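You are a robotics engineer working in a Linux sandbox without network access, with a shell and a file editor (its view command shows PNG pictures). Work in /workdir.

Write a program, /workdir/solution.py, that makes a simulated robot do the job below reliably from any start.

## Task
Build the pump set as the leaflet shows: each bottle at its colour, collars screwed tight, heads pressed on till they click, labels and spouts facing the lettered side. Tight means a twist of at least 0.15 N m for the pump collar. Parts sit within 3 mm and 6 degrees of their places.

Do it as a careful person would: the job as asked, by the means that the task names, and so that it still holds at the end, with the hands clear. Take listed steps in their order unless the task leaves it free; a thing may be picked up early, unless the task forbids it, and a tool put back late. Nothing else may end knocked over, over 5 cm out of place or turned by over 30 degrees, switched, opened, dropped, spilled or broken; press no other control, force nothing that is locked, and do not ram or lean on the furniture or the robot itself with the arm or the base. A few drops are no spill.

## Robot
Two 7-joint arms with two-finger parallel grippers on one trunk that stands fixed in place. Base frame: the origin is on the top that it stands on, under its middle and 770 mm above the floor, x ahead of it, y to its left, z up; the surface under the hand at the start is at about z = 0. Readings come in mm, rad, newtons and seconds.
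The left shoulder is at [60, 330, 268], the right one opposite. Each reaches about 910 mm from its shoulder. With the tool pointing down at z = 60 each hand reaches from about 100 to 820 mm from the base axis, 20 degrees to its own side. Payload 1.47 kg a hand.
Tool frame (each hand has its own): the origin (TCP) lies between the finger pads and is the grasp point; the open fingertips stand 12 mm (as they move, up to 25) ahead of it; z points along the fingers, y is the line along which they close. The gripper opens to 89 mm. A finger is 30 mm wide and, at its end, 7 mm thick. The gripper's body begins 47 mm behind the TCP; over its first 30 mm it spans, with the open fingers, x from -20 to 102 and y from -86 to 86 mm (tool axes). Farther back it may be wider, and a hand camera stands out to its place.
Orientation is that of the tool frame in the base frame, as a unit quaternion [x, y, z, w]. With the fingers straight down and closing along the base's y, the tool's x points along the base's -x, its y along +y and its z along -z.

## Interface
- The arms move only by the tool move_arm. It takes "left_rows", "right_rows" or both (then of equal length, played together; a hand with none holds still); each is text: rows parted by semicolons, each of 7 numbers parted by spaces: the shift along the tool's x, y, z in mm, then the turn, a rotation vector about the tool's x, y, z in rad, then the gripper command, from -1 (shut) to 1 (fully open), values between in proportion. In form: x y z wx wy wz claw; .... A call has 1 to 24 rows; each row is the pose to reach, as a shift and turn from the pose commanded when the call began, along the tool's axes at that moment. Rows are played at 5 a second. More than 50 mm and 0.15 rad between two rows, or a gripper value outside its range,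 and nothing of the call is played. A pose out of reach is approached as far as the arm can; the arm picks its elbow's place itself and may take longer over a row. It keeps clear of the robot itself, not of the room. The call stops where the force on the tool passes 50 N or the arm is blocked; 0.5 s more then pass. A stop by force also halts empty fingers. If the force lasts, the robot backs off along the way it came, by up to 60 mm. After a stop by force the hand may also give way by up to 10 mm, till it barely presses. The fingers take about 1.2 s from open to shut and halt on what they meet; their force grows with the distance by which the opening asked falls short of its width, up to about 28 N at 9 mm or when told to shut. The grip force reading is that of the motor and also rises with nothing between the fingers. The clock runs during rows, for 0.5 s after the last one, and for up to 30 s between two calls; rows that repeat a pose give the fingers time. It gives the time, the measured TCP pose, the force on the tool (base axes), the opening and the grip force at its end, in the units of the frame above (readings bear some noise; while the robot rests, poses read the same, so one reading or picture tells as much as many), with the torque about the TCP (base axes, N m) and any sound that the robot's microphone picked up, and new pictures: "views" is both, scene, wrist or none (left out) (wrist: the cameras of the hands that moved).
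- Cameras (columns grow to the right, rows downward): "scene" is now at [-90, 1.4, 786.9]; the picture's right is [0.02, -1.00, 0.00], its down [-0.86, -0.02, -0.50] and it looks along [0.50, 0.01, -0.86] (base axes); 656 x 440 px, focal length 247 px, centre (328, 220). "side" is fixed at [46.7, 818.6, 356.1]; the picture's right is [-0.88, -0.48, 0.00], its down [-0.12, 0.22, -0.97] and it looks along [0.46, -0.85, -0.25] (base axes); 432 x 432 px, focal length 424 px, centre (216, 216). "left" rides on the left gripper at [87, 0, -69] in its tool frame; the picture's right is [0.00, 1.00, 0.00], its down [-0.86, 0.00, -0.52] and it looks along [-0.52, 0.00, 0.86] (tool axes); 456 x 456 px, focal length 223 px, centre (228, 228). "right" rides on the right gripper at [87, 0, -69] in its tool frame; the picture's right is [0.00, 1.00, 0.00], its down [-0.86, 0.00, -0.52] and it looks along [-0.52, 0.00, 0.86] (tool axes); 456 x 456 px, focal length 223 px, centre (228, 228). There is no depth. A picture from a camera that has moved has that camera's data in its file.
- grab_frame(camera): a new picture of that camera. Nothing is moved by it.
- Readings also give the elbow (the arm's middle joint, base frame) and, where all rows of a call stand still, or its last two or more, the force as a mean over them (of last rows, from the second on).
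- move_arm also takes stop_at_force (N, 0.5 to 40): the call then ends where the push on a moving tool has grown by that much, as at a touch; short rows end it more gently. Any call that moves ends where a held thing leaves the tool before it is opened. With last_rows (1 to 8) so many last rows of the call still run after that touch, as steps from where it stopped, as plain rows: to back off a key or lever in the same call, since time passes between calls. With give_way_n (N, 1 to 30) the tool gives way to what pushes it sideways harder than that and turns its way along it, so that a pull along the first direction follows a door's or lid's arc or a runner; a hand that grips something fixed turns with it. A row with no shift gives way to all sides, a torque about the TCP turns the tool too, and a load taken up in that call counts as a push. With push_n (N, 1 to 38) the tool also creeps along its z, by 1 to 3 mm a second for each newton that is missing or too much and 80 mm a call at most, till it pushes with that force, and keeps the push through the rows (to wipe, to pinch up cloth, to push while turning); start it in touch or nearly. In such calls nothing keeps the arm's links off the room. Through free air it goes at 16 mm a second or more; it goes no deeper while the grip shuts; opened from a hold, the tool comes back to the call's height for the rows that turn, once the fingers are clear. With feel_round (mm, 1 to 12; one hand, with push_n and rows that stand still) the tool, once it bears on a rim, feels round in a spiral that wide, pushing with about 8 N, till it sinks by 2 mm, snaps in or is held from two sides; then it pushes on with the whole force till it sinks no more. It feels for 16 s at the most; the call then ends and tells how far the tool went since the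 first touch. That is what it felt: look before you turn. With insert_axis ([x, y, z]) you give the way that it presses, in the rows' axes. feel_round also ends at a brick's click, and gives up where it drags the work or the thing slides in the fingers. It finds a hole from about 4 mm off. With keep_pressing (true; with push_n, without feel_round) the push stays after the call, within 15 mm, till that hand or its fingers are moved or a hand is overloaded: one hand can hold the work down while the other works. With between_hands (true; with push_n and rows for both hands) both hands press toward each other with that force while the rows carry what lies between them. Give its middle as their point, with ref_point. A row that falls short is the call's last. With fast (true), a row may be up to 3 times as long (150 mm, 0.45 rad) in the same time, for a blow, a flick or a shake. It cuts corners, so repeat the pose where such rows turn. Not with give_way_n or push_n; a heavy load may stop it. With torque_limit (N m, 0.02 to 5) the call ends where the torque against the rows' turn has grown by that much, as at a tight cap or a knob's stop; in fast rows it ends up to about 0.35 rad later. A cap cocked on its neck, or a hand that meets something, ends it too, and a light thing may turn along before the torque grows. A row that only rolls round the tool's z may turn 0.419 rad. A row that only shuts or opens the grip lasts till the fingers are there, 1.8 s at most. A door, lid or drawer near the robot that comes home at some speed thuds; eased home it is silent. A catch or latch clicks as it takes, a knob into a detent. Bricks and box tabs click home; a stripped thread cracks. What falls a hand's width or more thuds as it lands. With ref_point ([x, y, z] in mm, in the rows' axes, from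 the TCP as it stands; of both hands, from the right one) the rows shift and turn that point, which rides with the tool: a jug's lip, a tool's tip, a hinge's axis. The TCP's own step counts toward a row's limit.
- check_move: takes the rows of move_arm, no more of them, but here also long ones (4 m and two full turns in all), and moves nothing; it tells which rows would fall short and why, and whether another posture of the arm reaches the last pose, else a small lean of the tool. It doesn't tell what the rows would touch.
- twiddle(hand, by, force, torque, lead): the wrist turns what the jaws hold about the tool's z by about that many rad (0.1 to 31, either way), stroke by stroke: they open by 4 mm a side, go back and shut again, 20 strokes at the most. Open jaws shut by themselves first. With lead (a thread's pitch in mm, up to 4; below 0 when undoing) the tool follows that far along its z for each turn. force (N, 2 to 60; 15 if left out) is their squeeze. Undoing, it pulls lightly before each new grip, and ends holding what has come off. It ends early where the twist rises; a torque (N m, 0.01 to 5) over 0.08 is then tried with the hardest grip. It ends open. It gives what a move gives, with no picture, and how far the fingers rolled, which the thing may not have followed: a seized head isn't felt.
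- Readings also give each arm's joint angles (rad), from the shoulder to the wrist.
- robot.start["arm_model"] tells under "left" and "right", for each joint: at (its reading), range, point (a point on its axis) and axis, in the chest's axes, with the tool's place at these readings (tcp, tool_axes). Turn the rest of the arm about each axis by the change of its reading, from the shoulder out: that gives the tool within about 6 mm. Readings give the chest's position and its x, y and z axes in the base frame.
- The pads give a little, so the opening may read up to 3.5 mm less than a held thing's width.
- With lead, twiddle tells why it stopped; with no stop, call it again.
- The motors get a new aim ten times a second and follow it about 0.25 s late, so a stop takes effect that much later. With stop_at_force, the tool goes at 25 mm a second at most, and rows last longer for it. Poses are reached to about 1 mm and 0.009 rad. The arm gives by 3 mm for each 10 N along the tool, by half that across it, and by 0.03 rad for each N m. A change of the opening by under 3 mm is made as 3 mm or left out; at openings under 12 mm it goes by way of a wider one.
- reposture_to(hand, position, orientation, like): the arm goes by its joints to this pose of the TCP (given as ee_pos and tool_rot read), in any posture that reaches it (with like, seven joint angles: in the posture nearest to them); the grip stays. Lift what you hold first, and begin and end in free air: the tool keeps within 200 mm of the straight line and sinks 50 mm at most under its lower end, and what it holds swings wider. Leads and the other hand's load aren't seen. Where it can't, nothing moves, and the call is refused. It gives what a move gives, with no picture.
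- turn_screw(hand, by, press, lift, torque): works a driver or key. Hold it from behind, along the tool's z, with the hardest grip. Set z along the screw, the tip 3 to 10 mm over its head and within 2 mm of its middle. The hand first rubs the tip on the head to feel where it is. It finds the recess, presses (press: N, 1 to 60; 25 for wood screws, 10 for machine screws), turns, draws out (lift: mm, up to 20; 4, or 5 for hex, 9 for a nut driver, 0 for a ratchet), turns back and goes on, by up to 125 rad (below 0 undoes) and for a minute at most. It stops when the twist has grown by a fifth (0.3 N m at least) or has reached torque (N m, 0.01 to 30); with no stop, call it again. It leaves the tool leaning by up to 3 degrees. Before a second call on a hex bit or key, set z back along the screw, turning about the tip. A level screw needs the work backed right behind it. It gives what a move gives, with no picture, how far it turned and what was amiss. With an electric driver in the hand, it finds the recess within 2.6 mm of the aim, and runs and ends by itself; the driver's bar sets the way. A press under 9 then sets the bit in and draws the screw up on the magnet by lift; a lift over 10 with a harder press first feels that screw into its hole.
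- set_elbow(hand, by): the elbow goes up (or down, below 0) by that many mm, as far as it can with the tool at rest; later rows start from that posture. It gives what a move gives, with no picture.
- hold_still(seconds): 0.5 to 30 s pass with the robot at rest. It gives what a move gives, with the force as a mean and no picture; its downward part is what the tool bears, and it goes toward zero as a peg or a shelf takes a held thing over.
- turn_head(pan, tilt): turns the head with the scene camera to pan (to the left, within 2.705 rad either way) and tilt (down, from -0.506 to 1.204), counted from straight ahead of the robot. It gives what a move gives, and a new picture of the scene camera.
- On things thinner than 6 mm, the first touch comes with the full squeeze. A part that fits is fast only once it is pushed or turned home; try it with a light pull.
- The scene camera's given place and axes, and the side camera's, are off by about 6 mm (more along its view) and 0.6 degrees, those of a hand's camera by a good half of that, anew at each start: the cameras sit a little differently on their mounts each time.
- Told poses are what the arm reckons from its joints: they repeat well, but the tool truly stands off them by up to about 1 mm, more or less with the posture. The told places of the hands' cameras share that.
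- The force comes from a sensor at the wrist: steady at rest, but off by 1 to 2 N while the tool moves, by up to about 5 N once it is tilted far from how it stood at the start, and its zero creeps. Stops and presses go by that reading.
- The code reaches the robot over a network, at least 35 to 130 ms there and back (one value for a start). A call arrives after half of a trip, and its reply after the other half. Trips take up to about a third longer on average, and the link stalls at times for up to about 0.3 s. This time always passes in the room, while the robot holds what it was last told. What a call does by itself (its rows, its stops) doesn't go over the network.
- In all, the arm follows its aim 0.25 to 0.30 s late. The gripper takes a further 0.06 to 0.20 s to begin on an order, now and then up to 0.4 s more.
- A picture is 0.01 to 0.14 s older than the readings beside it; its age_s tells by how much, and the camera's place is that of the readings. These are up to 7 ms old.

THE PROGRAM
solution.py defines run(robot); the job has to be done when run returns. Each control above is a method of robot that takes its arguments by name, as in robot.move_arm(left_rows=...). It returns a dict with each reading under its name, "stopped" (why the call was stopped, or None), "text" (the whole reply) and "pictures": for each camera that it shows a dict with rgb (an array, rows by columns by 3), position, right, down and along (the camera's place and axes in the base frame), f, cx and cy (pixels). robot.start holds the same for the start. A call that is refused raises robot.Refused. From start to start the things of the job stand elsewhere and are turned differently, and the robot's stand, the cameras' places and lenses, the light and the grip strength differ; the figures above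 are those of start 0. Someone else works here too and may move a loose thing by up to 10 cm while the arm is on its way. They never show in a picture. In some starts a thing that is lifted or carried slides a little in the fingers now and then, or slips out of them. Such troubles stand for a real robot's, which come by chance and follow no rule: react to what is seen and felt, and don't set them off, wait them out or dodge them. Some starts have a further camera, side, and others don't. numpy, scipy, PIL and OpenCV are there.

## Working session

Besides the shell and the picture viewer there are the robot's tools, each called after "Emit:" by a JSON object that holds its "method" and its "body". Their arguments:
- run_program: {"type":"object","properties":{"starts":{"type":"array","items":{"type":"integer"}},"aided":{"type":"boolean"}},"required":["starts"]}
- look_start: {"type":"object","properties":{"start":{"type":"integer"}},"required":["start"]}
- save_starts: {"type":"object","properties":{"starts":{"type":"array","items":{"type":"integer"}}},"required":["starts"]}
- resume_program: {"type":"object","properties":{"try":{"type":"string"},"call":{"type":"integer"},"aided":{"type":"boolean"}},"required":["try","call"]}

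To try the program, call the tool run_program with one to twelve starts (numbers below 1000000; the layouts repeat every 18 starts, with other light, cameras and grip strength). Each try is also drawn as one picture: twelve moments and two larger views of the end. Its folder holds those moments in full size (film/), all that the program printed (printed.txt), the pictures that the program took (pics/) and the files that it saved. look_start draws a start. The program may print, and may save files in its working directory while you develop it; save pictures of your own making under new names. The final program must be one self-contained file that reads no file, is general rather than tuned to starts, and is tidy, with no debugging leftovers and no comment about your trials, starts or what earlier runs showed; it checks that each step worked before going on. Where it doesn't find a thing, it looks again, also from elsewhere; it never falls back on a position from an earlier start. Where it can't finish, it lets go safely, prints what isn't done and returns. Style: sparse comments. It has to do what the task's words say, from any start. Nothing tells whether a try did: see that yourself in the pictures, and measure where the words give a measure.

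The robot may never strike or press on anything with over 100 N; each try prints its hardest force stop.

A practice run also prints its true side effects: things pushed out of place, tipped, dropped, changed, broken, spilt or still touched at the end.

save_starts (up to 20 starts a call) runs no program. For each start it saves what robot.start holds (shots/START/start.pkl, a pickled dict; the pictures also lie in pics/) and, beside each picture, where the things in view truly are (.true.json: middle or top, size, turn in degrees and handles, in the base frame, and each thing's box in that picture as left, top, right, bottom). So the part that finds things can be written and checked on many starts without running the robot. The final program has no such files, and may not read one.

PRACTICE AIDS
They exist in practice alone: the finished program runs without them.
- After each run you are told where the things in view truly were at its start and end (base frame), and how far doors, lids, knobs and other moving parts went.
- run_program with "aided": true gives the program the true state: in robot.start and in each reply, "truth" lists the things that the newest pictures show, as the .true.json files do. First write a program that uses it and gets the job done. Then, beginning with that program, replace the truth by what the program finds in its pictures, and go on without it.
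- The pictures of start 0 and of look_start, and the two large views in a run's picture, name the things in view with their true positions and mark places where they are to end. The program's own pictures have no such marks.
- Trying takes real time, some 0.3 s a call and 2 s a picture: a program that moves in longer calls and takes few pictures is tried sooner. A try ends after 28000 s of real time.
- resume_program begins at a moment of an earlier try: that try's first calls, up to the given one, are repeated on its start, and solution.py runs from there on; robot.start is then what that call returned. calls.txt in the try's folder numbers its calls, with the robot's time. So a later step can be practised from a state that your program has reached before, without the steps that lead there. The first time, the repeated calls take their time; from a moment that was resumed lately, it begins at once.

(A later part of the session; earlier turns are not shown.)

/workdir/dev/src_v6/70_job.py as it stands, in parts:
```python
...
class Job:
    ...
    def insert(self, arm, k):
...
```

Emit:
{"method": "run_program", "body": {"starts": [213,215,224,225,226,227,228,230]}}

```text
start 213: the program ran to its end; ended at 747 s after 465 calls; force stops 0; side effects: none; picture: runs/047_start213/film.png
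truly, at the start (base frame, mm): pump caddy middle [349.0, 77.0, 20.0], turned -154.0 degrees; teal pump bottle middle [373.0, 325.0, 64.0], turned -176.0 degrees; dip tube pump middle [455.0, -138.0, 81.0], turned -90.0 degrees; purple pump bottle middle [409.0, 195.0, 24.0], turned 136.0 degrees; dip tube pump middle [455.0, -200.0, 81.0], turned -90.0 degrees; orange pump bottle middle [238.0, 329.0, 64.0], turned 45.0 degrees; dip tube pump middle [455.0, -262.0, 81.0], turned -90.0 degrees; pump collar middle [355.0, -120.0, 18.0], turned 165.0 degrees; pump head middle [226.0, -59.0, 9.0], turned -107.0 degrees; pump collar middle [405.0, -241.0, 18.0], turned -156.0 degrees; pump head middle [339.0, -202.0, 19.0], turned 46.0 degrees; pump collar middle [399.0, -295.0, 18.0], turned -90.0 degrees; pump head middle [320.0, -310.0, 11.0], turned 123.0 degrees; hair roller middle [350.0, -554.0, 133.0], turned -180.0 degrees; pump parts rack middle [365.0, -200.0, 56.0], turned -90.0 degrees; hair roller middle [300.0, -554.0, 133.0], turned -180.0 degrees
truly, at the end (base frame, mm): pump caddy middle [349.0, 77.0, 20.0], turned -154.0 degrees; teal pump bottle middle [416.0, 110.0, 68.0], turned -153.0 degrees; dip tube pump middle [416.0, 110.0, 93.0], turned -3.0 degrees; purple pump bottle middle [350.0, 77.0, 68.0], turned -154.0 degrees; dip tube pump middle [350.0, 77.0, 93.0], turned -34.0 degrees; orange pump bottle middle [283.0, 45.0, 68.0], turned -154.0 degrees; dip tube pump middle [283.0, 45.0, 93.0], turned -35.0 degrees; pump collar middle [416.0, 110.0, 120.0], turned 122.0 degrees; pump head middle [277.0, 57.0, 161.0], turned -154.0 degrees; pump collar middle [350.0, 77.0, 120.0], turned 126.0 degrees; pump head middle [410.0, 122.0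, 160.0], turned -154.0 degrees; pump collar middle [283.0, 45.0, 120.0], turned -165.0 degrees; pump head middle [344.0, 89.0, 160.0], turned -154.0 degrees; sand satin eyeshadow palette lid middle [265.0, -634.0, 205.0], turned to -0.0 degrees (shut 0.0, open 115.0); sand satin eyeshadow palette middle [265.0, -634.0, 197.0], turned -90.0 degrees; hair roller middle [250.0, -554.0, 133.0], turned -180.0 degrees
truly, parts that move: sand satin eyeshadow palette lid turns from 0 (shut) to 115 (open) degrees: -0 at the start, -0 to -0 on the way, -0 at the end
The pump set is built.

start 215: the program ran to its end; ended at 706 s after 442 calls; force stops 0; side effects: none; picture: runs/047_start215/film.png
truly, at the start (base frame, mm): pump caddy middle [290.0, 139.0, 20.0], turned 37.0 degrees; teal pump bottle middle [324.0, 348.0, 64.0], turned 8.0 degrees; dip tube pump middle [401.0, -100.0, 81.0], turned -88.0 degrees; purple pump bottle middle [415.0, 377.0, 64.0], turned 98.0 degrees; dip tube pump middle [403.0, -162.0, 81.0], turned -88.0 degrees; orange pump bottle middle [177.0, 477.0, 24.0], turned -147.0 degrees; dip tube pump middle [404.0, -224.0, 81.0], turned -88.0 degrees; pump collar middle [316.0, -102.0, 18.0], turned -88.0 degrees; pump head middle [220.0, -80.0, 19.0], turned 142.0 degrees; pump collar middle [318.0, -164.0, 18.0], turned -88.0 degrees; pump head middle [233.0, -147.0, 19.0], turned 78.0 degrees; pump collar middle [333.0, -242.0, 18.0], turned -16.0 degrees; pump head middle [263.0, -234.0, 19.0], turned 169.0 degrees; pump parts rack middle [313.0, -164.0, 56.0], turned -88.0 degrees; leaflet middle [609.0, 208.0, 133.0], turned -100.0 degrees; hair roller middle [300.0, -504.0, 133.0], turned 180.0 degrees
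truly, at the end (base frame, mm): pump caddy middle [290.0, 139.0, 20.0], turned 37.0 degrees; teal pump bottle middle [230.0, 95.0, 68.0], turned 38.0 degrees; dip tube pump middle [231.0, 95.0, 93.0], turned -81.0 degrees; purple pump bottle middle [291.0, 138.0, 68.0], turned 37.0 degrees; dip tube pump middle [290.0, 138.0, 93.0], turned -86.0 degrees; orange pump bottle middle [349.0, 182.0, 68.0], turned 37.0 degrees; dip tube pump middle [350.0, 182.0, 93.0], turned -23.0 degrees; pump collar middle [230.0, 95.0, 120.0], turned -132.0 degrees; pump head middle [239.0, 84.0, 161.0], turned 36.0 degrees; pump collar middle [291.0, 138.0, 120.0], turned -121.0 degrees; pump head middle [358.0, 171.0, 160.0], turned 36.0 degrees; pump collar middle [349.0, 182.0, 120.0], turned -103.0 degrees; pump head middle [298.0, 127.0, 160.0], turned 36.0 degrees; sand satin eyeshadow palette lid middle [215.0, -584.0, 205.0], turned to -0.0 degrees (shut 0.0, open 115.0); striped box lid middle [255.0, -665.0, 377.0], turned -115.0 degrees; sand satin eyeshadow palette middle [215.0, -584.0, 197.0], turned -90.0 degrees
truly, parts that move: white drawer unit top drawer slides from 0 (shut) to 250 (open) mm: -0 at the start, -0 to -0 on the way, -0 at the end; sand satin eyeshadow palette lid turns from 0 (shut) to 115 (open) degrees: -0 at the start, -0 to -0 on the way, -0 at the end
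The pump set is built.

start 224: the program ran to its end; ended at 706 s after 446 calls; force stops 0; side effects: none; picture: runs/047_start224/film.png
truly, at the start (base frame, mm): pump caddy middle [351.0, 2.0, 20.0], turned -179.0 degrees; teal pump bottle middle [367.0, 290.0, 64.0], turned -82.0 degrees; dip tube pump middle [465.0, -160.0, 81.0], turned -101.0 degrees; purple pump bottle middle [516.0, 370.0, 62.0], turned 49.0 degrees; dip tube pump middle [453.0, -221.0, 81.0], turned -101.0 degrees; orange pump bottle middle [239.0, 334.0, 64.0], turned -120.0 degrees; dip tube pump middle [440.0, -281.0, 81.0], turned -101.0 degrees; pump collar middle [412.0, -116.0, 18.0], turned 164.0 degrees; pump head middle [260.0, -113.0, 19.0], turned -110.0 degrees; pump collar middle [369.0, -204.0, 18.0], turned -101.0 degrees; pump head middle [283.0, -186.0, 19.0], turned -101.0 degrees; pump collar middle [387.0, -268.0, 18.0], turned 12.0 degrees; pump head middle [223.0, -238.0, 19.0], turned -59.0 degrees; pump parts rack middle [365.0, -203.0, 56.0], turned -101.0 degrees; hair roller middle [350.0, -554.0, 133.0], turned 180.0 degrees; hair roller middle [300.0, -554.0, 133.0], turned 180.0 degrees
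truly, at the end (base frame, mm): pump caddy middle [351.0, 2.0, 20.0], turned -179.0 degrees; teal pump bottle middle [426.0, 4.0, 68.0], turned -179.0 degrees; dip tube pump middle [426.0, 3.0, 93.0], turned -59.0 degrees; purple pump bottle middle [352.0, 3.0, 68.0], turned -179.0 degrees; dip tube pump middle [352.0, 2.0, 93.0], turned -61.0 degrees; orange pump bottle middle [278.0, 1.0, 68.0], turned -178.0 degrees; dip tube pump middle [279.0, 1.0, 93.0], turned -28.0 degrees; pump collar middle [278.0, 1.0, 120.0], turned 91.0 degrees; pump head middle [425.0, 17.0, 160.0], turned -179.0 degrees; pump collar middle [426.0, 4.0, 120.0], turned -174.0 degrees; pump head middle [351.0, 16.0, 160.0], turned -179.0 degrees; pump collar middle [352.0, 3.0, 120.0], turned -61.0 degrees; pump head middle [278.0, 14.0, 161.0], turned -179.0 degrees; sand satin eyeshadow palette lid middle [265.0, -634.0, 205.0], turned to -0.0 degrees (shut 0.0, open 115.0); sand satin eyeshadow palette middle [265.0, -634.0, 197.0], turned -90.0 degrees; hair roller middle [250.0, -554.0, 133.0], turned 180.0 degrees
truly, parts that move: sand satin eyeshadow palette lid turns from 0 (shut) to 115 (open) degrees: -0 at the start, -0 to -0 on the way, -0 at the end
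The pump set is built.

start 225: the program ran to its end; ended at 900 s after 537 calls; force stops 0; side effects: none; picture: runs/047_start225/film.png
truly, at the start (base frame, mm): pump caddy middle [329.0, -22.0, 20.0], turned -140.0 degrees; teal pump bottle middle [362.0, 249.0, 64.0], turned 41.0 degrees; dip tube pump middle [457.0, -241.0, 81.0], turned -89.0 degrees; purple pump bottle middle [490.0, 273.0, 64.0], turned -122.0 degrees; dip tube pump middle [457.0, -303.0, 81.0], turned -89.0 degrees; orange pump bottle middle [173.0, 156.0, 24.0], turned 20.0 degrees; dip tube pump middle [458.0, -365.0, 81.0], turned -89.0 degrees; pump collar middle [381.0, -229.0, 18.0], turned 88.0 degrees; pump head middle [283.0, -243.0, 19.0], turned -89.0 degrees; pump collar middle [385.0, -342.0, 18.0], turned 84.0 degrees; pump head middle [270.0, -148.0, 11.0], turned -137.0 degrees; pump collar middle [405.0, -396.0, 18.0], turned -171.0 degrees; pump head middle [263.0, -452.0, 9.0], turned -5.0 degrees; hair roller middle [350.0, -654.0, 133.0], turned 180.0 degrees; leaflet middle [684.0, 18.0, 133.0], turned -101.0 degrees; hair roller middle [300.0, -654.0, 133.0], turned 180.0 degrees
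truly, at the end (base frame, mm): pump caddy middle [328.0, -22.0, 20.0], turned -140.0 degrees; teal pump bottle middle [386.0, 26.0, 68.0], turned -140.0 degrees; dip tube pump middle [385.0, 26.0, 93.0], turned -19.0 degrees; purple pump bottle middle [329.0, -22.0, 68.0], turned -141.0 degrees; dip tube pump middle [329.0, -22.0, 93.0], turned -21.0 degrees; orange pump bottle middle [272.0, -70.0, 68.0], turned -140.0 degrees; dip tube pump middle [272.0, -70.0, 93.0], turned -80.0 degrees; pump collar middle [386.0, 26.0, 120.0], turned 48.0 degrees; pump head middle [377.0, 36.0, 160.0], turned -140.0 degrees; pump collar middle [329.0, -22.0, 120.0], turned 168.0 degrees; pump head middle [263.0, -59.0, 161.0], turned -141.0 degrees; pump collar middle [272.0, -70.0, 120.0], turned -80.0 degrees; pump head middle [321.0, -12.0, 161.0], turned -141.0 degrees; hair roller middle [250.0, -654.0, 133.0], turned 180.0 degrees; hair roller middle [300.0, -654.0, 133.0], turned 180.0 degrees; sand satin eyeshadow palette lid middle [265.0, -734.0, 205.0], turned to -0.0 degrees (shut 0.0, open 115.0)
truly, parts that move: sand satin eyeshadow palette lid turns from 0 (shut) to 115 (open) degrees: -0 at the start, -0 to -0 on the way, -0 at the end
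The pump set is built.

start 226: the program ran to its end; ended at 813 s after 497 calls; force stops 0; side effects: none; picture: runs/047_start226/film.png
truly, at the start (base frame, mm): pump caddy middle [339.0, 101.0, 20.0], turned 67.0 degrees; teal pump bottle middle [333.0, 368.0, 64.0], turned 86.0 degrees; dip tube pump middle [455.0, -138.0, 81.0], turned -90.0 degrees; purple pump bottle middle [475.0, 324.0, 64.0], turned -57.0 degrees; dip tube pump middle [455.0, -200.0, 81.0], turned -90.0 degrees; orange pump bottle middle [229.0, 385.0, 64.0], turned -14.0 degrees; dip tube pump middle [455.0, -262.0, 81.0], turned -90.0 degrees; pump collar middle [363.0, -86.0, 15.0], turned 45.0 degrees; pump head middle [255.0, -103.0, 19.0], turned 179.0 degrees; pump collar middle [390.0, -182.0, 18.0], turned -2.0 degrees; pump head middle [253.0, -189.0, 19.0], turned 117.0 degrees; pump collar middle [399.0, -269.0, 18.0], turned -11.0 degrees; pump head middle [196.0, -335.0, 11.0], turned 39.0 degrees; pump parts rack middle [365.0, -200.0, 56.0], turned -90.0 degrees; hair roller middle [350.0, -554.0, 133.0], turned 180.0 degrees; hair roller middle [300.0, -554.0, 133.0], turned 180.0 degrees
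truly, at the end (base frame, mm): pump caddy middle [339.0, 101.0, 20.0], turned 67.0 degrees; teal pump bottle middle [309.0, 33.0, 68.0], turned 67.0 degrees; dip tube pump middle [309.0, 33.0, 93.0], turned -143.0 degrees; purple pump bottle middle [339.0, 101.0, 68.0], turned 68.0 degrees; dip tube pump middle [340.0, 101.0, 93.0], turned -22.0 degrees; orange pump bottle middle [368.0, 169.0, 68.0], turned 67.0 degrees; dip tube pump middle [369.0, 169.0, 93.0], turned -84.0 degrees; pump collar middle [368.0, 169.0, 120.0], turned 100.0 degrees; pump head middle [353.0, 95.0, 160.0], turned 66.0 degrees; pump collar middle [309.0, 33.0, 120.0], turned -40.0 degrees; pump head middle [321.0, 28.0, 160.0], turned 66.0 degrees; pump collar middle [339.0, 101.0, 120.0], turned -52.0 degrees; pump head middle [382.0, 164.0, 160.0], turned 67.0 degrees; sand satin eyeshadow palette lid middle [265.0, -634.0, 205.0], turned to -0.0 degrees (shut 0.0, open 115.0); sand satin eyeshadow palette middle [265.0, -634.0, 197.0], turned -90.0 degrees; hair roller middle [250.0, -554.0, 133.0], turned 180.0 degrees
truly, parts that move: sand satin eyeshadow palette lid turns from 0 (shut) to 115 (open) degrees: -0 at the start, -0 to -0 on the way, -0 at the end
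The pump set is built.

start 227: the program ran to its end; ended at 1019 s after 634 calls; force stops 0; side effects: none; picture: runs/047_start227/film.png
truly, at the start (base frame, mm): pump caddy middle [312.0, 114.0, 20.0], turned 178.0 degrees; teal pump bottle middle [385.0, 341.0, 64.0], turned 167.0 degrees; dip tube pump middle [475.0, -146.0, 81.0], turned -90.0 degrees; purple pump bottle middle [487.0, 293.0, 64.0], turned 35.0 degrees; dip tube pump middle [475.0, -208.0, 81.0], turned -90.0 degrees; orange pump bottle middle [273.0, 276.0, 64.0], turned -27.0 degrees; dip tube pump middle [476.0, -270.0, 81.0], turned -90.0 degrees; pump collar middle [403.0, -110.0, 18.0], turned -122.0 degrees; pump head middle [236.0, -115.0, 8.0], turned -124.0 degrees; pump collar middle [429.0, -215.0, 18.0], turned 119.0 degrees; pump head middle [275.0, -180.0, 19.0], turned 76.0 degrees; pump collar middle [340.0, -267.0, 18.0], turned 3.0 degrees; pump head middle [273.0, -314.0, 19.0], turned 81.0 degrees; pump parts rack middle [385.0, -208.0, 56.0], turned -90.0 degrees; leaflet middle [669.0, 166.0, 133.0], turned -80.0 degrees; bottle board middle [360.0, 317.0, 4.0], turned -90.0 degrees
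truly, at the end (base frame, mm): pump caddy middle [312.0, 114.0, 20.0], turned 178.0 degrees; teal pump bottle middle [387.0, 111.0, 68.0], turned 178.0 degrees; dip tube pump middle [388.0, 111.0, 93.0], turned -31.0 degrees; purple pump bottle middle [312.0, 114.0, 68.0], turned 178.0 degrees; dip tube pump middle [312.0, 115.0, 93.0], turned -30.0 degrees; orange pump bottle middle [239.0, 117.0, 68.0], turned 178.0 degrees; dip tube pump middle [239.0, 118.0, 93.0], turned -33.0 degrees; pump collar middle [239.0, 117.0, 120.0], turned 129.0 degrees; pump head middle [313.0, 128.0, 160.0], turned 178.0 degrees; pump collar middle [387.0, 111.0, 120.0], turned -177.0 degrees; pump head middle [388.0, 124.0, 160.0], turned 178.0 degrees; pump collar middle [312.0, 114.0, 120.0], turned -84.0 degrees; pump head middle [239.0, 131.0, 161.0], turned 176.0 degrees; sand satin eyeshadow palette lid middle [265.0, -634.0, 205.0], turned to -0.0 degrees (shut 0.0, open 115.0); sand satin eyeshadow palette middle [265.0, -634.0, 197.0], turned -90.0 degrees; hair roller middle [250.0, -554.0, 133.0], turned 180.0 degrees
truly, parts that move: sand satin eyeshadow palette lid turns from 0 (shut) to 115 (open) degrees: -0 at the start, -0 to -0 on the way, -0 at the end; white drawer unit top drawer slides from 0 (shut) to 250 (open) mm: -0 at the start, -0 to -0 on the way, -0 at the end
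[648] the head has moved
[772] the head lies awkwardly
[901] the head lies awkwardly
The pump set is built.

start 228: the program ran to its end; ended at 752 s after 486 calls; force stops 0; side effects: none; picture: runs/047_start228/film.png
truly, at the start (base frame, mm): pump caddy middle [342.0, 122.0, 20.0], turned -74.0 degrees; teal pump bottle middle [322.0, 362.0, 64.0], turned 58.0 degrees; dip tube pump middle [440.0, -147.0, 81.0], turned -93.0 degrees; purple pump bottle middle [414.0, 369.0, 64.0], turned -70.0 degrees; dip tube pump middle [436.0, -209.0, 81.0], turned -93.0 degrees; orange pump bottle middle [221.0, 298.0, 64.0], turned -107.0 degrees; dip tube pump middle [433.0, -271.0, 81.0], turned -93.0 degrees; pump collar middle [367.0, -111.0, 18.0], turned 126.0 degrees; pump head middle [308.0, -99.0, 19.0], turned -166.0 degrees; pump collar middle [335.0, -196.0, 18.0], turned -160.0 degrees; pump head middle [247.0, -238.0, 19.0], turned 48.0 degrees; pump collar middle [348.0, -266.0, 18.0], turned -93.0 degrees; pump head middle [254.0, -337.0, 8.0], turned 7.0 degrees; pump parts rack middle [347.0, -204.0, 56.0], turned -93.0 degrees; leaflet middle [693.0, 101.0, 133.0], turned -93.0 degrees; bottle board middle [343.0, 335.0, 4.0], turned -84.0 degrees
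truly, at the end (base frame, mm): pump caddy middle [342.0, 122.0, 20.0], turned -74.0 degrees; teal pump bottle middle [322.0, 193.0, 68.0], turned -73.0 degrees; dip tube pump middle [322.0, 194.0, 93.0], turned -133.0 degrees; purple pump bottle middle [342.0, 123.0, 68.0], turned -74.0 degrees; dip tube pump middle [343.0, 123.0, 93.0], turned -104.0 degrees; orange pump bottle middle [363.0, 51.0, 68.0], turned -74.0 degrees; dip tube pump middle [363.0, 50.0, 93.0], turned -14.0 degrees; pump collar middle [322.0, 193.0, 120.0], turned 154.0 degrees; pump head middle [309.0, 190.0, 160.0], turned -74.0 degrees; pump collar middle [342.0, 123.0, 120.0], turned -156.0 degrees; pump head middle [330.0, 119.0, 160.0], turned -74.0 degrees; pump collar middle [363.0, 51.0, 120.0], turned -66.0 degrees; pump head middle [350.0, 47.0, 160.0], turned -74.0 degrees; sand satin eyeshadow palette lid middle [265.0, -634.0, 205.0], turned to -0.0 degrees (shut 0.0, open 115.0); sand satin eyeshadow palette middle [265.0, -634.0, 197.0], turned -90.0 degrees; hair roller middle [250.0, -554.0, 133.0], turned 180.0 degrees
truly, parts that move: sand satin eyeshadow palette lid turns from 0 (shut) to 115 (open) degrees: -0 at the start, -0 to -0 on the way, -0 at the end
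[652] the head lies awkwardly
The pump set is built.

start 230: the program ran to its end; ended at 813 s after 491 calls; force stops 0; side effects: none; picture: runs/047_start230/film.png
truly, at the start (base frame, mm): pump caddy middle [323.0, 21.0, 20.0], turned -143.0 degrees; teal pump bottle middle [367.0, 185.0, 64.0], turned 130.0 degrees; dip tube pump middle [460.0, -261.0, 81.0], turned -108.0 degrees; purple pump bottle middle [458.0, 202.0, 64.0], turned 108.0 degrees; dip tube pump middle [441.0, -320.0, 81.0], turned -108.0 degrees; orange pump bottle middle [279.0, 329.0, 24.0], turned -28.0 degrees; dip tube pump middle [422.0, -379.0, 81.0], turned -108.0 degrees; pump collar middle [351.0, -196.0, 18.0], turned 70.0 degrees; pump head middle [280.0, -195.0, 19.0], turned -10.0 degrees; pump collar middle [360.0, -294.0, 18.0], turned -108.0 degrees; pump head middle [213.0, -251.0, 10.0], turned -116.0 degrees; pump collar middle [335.0, -368.0, 18.0], turned -111.0 degrees; pump head middle [249.0, -347.0, 19.0], turned -13.0 degrees; pump parts rack middle [355.0, -292.0, 56.0], turned -108.0 degrees; hair roller middle [350.0, -654.0, 133.0], turned -180.0 degrees; hair roller middle [300.0, -654.0, 133.0], turned -180.0 degrees
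truly, at the end (base frame, mm): pump caddy middle [323.0, 21.0, 20.0], turned -143.0 degrees; teal pump bottle middle [383.0, 65.0, 68.0], turned -143.0 degrees; dip tube pump middle [382.0, 66.0, 93.0], turned -23.0 degrees; purple pump bottle middle [323.0, 21.0, 68.0], turned -143.0 degrees; dip tube pump middle [323.0, 22.0, 93.0], turned -23.0 degrees; orange pump bottle middle [263.0, -23.0, 68.0], turned -142.0 degrees; dip tube pump middle [263.0, -24.0, 93.0], turned -22.0 degrees; pump collar middle [323.0, 21.0, 120.0], turned 66.0 degrees; pump head middle [374.0, 77.0, 160.0], turned -144.0 degrees; pump collar middle [263.0, -23.0, 120.0], turned -127.0 degrees; pump head middle [255.0, -13.0, 161.0], turned -143.0 degrees; pump collar middle [383.0, 65.0, 120.0], turned -128.0 degrees; pump head middle [315.0, 33.0, 160.0], turned -143.0 degrees; hair roller middle [250.0, -654.0, 133.0], turned -180.0 degrees; hair roller middle [300.0, -654.0, 133.0], turned -180.0 degrees; sand satin eyeshadow palette lid middle [265.0, -734.0, 205.0], turned to -0.0 degrees (shut 0.0, open 115.0)
truly, parts that move: sand satin eyeshadow palette lid turns from 0 (shut) to 115 (open) degrees: -0 at the start, -0 to -0 on the way, -0 at the end
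The pump set is built.
```

View /workdir/runs/047_start227/film.png

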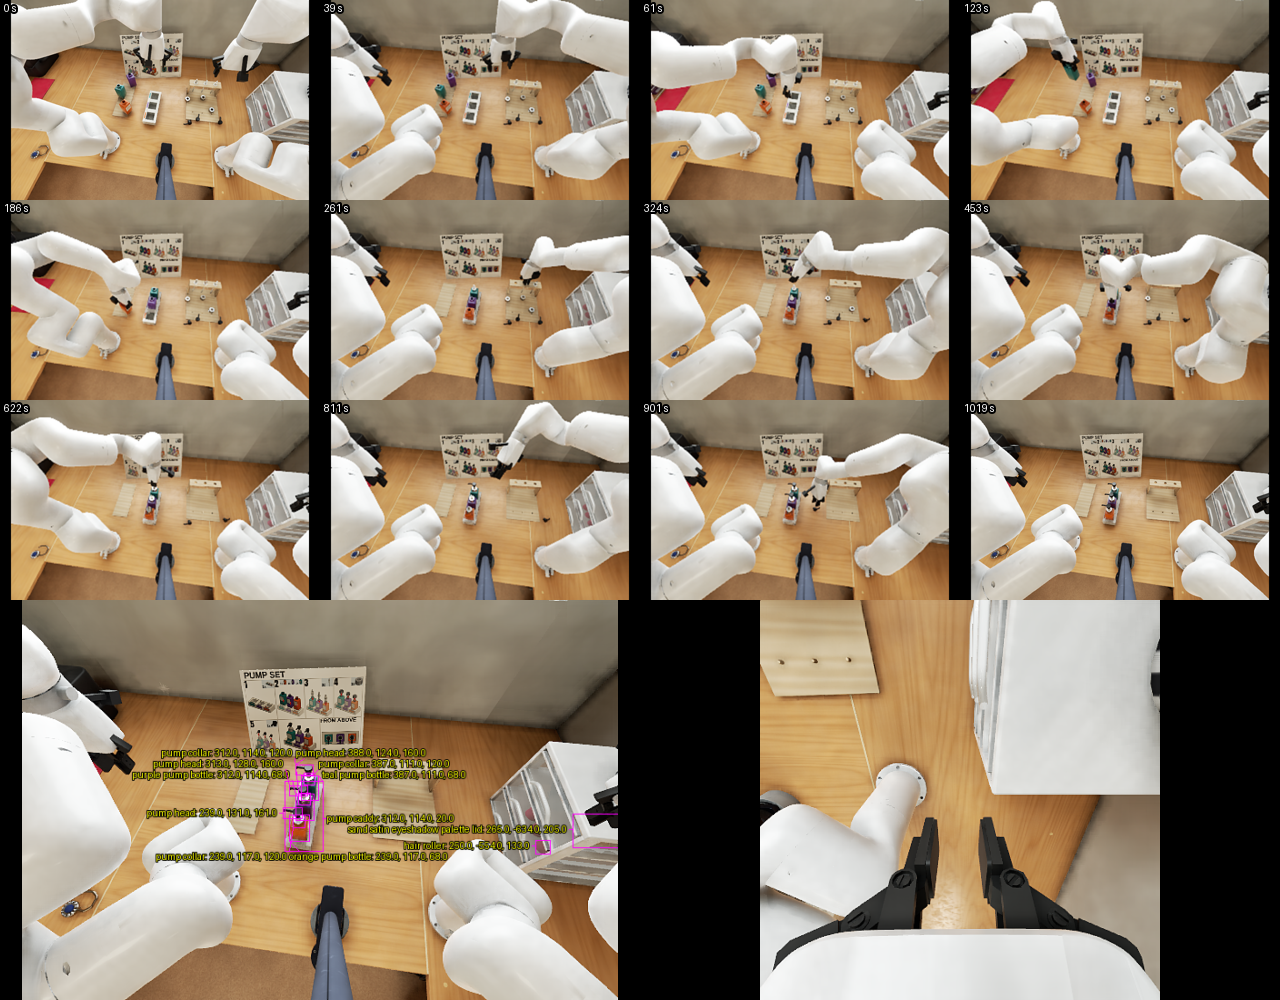

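```bash
cd /workdir; pkill -f memlog; sort -k2 -n /tmp/memlog.txt | tail -2; grep -h "twid" runs/047_*/log.txt | sed 's/.*lead.: 3}//' | cut -c1-260 | sed 's/[0-9]\+\.[0-9]* rad/N rad/g' | sort | uniq -c | sort -rn | head; for d in runs/047_*; do echo $d snaps $(grep -c "heard: snap" $d/log.txt) heard: $(grep -o "heard: [a-z, ]*" $d/log.txt | sort | uniq -c | tr '\n' ' ') hops $(grep -c "lower<insert.*stop_at_force': 3" $d/log.txt) regrip $(grep -c "grip<take<regrip<fit_head" $d/log.txt) spout $(grep -c "grip<take<regrip<point" $d/log.txt) $(tail -1 $d/log.txt); done
```

```text
05:51:26 1973 2011 1.11
05:52:26 2038 1945 1.03
      7  fingers rolled: 0.175 | strokes: 2 | stopped: the twist at the wrist rose to the torque asked for
      6  fingers rolled: 0.017 | strokes: 2 | stopped: the twist at the wrist rose to the torque asked for
      4  fingers rolled: 0.192 | strokes: 2 | stopped: the twist at the wrist rose to the torque asked for
      3  fingers rolled: 0.035 | strokes: 2 | stopped: the twist at the wrist rose to the torque asked for
      1  fingers rolled: 0.384 | strokes: 2 | stopped: the twist at the wrist rose to the torque asked for
      1  fingers rolled: 0.209 | strokes: 2 | stopped: the twist at the wrist rose to the torque asked for
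      1  fingers rolled: 0.14 | strokes: 2 | stopped: the twist at the wrist rose to the torque asked for
      1  fingers rolled: 0.122 | strokes: 2 | stopped: the twist at the wrist rose to the torque asked for
runs/047_start213 snaps 3 heard: 3 heard: snap hops 0 regrip 0 spout 0 end t 747 cpu 82 move errors [0.59 1.93 9.7 ]
runs/047_start215 snaps 3 heard: 3 heard: snap hops 3 regrip 0 spout 0 end t 706 cpu 73 move errors [0.56 1.67 8.49]
runs/047_start224 snaps 3 heard: 3 heard: snap hops 2 regrip 0 spout 0 end t 706 cpu 74 move errors [0.55 1.56 9.14]
runs/047_start225 snaps 3 heard: 3 heard: snap hops 7 regrip 0 spout 0 end t 900 cpu 100 move errors [0.55 1.84 9.87]
runs/047_start226 snaps 3 heard: 3 heard: snap hops 16 regrip 0 spout 0 end t 813 cpu 84 move errors [0.58 1.65 8.7 ]
runs/047_start227 snaps 3 heard: 3 heard: snap hops 12 regrip 0 spout 0 end t 1019 cpu 115 move errors [0.62 1.41 7.54]
runs/047_start228 snaps 3 heard: 3 heard: snap hops 1 regrip 0 spout 0 end t 752 cpu 79 move errors [ 0.57 2.3 10.05]
runs/047_start230 snaps 3 heard: 3 heard: snap hops 2 regrip 0 spout 0 end t 813 cpu 107 move errors [0.61 1.72 9.48]
```

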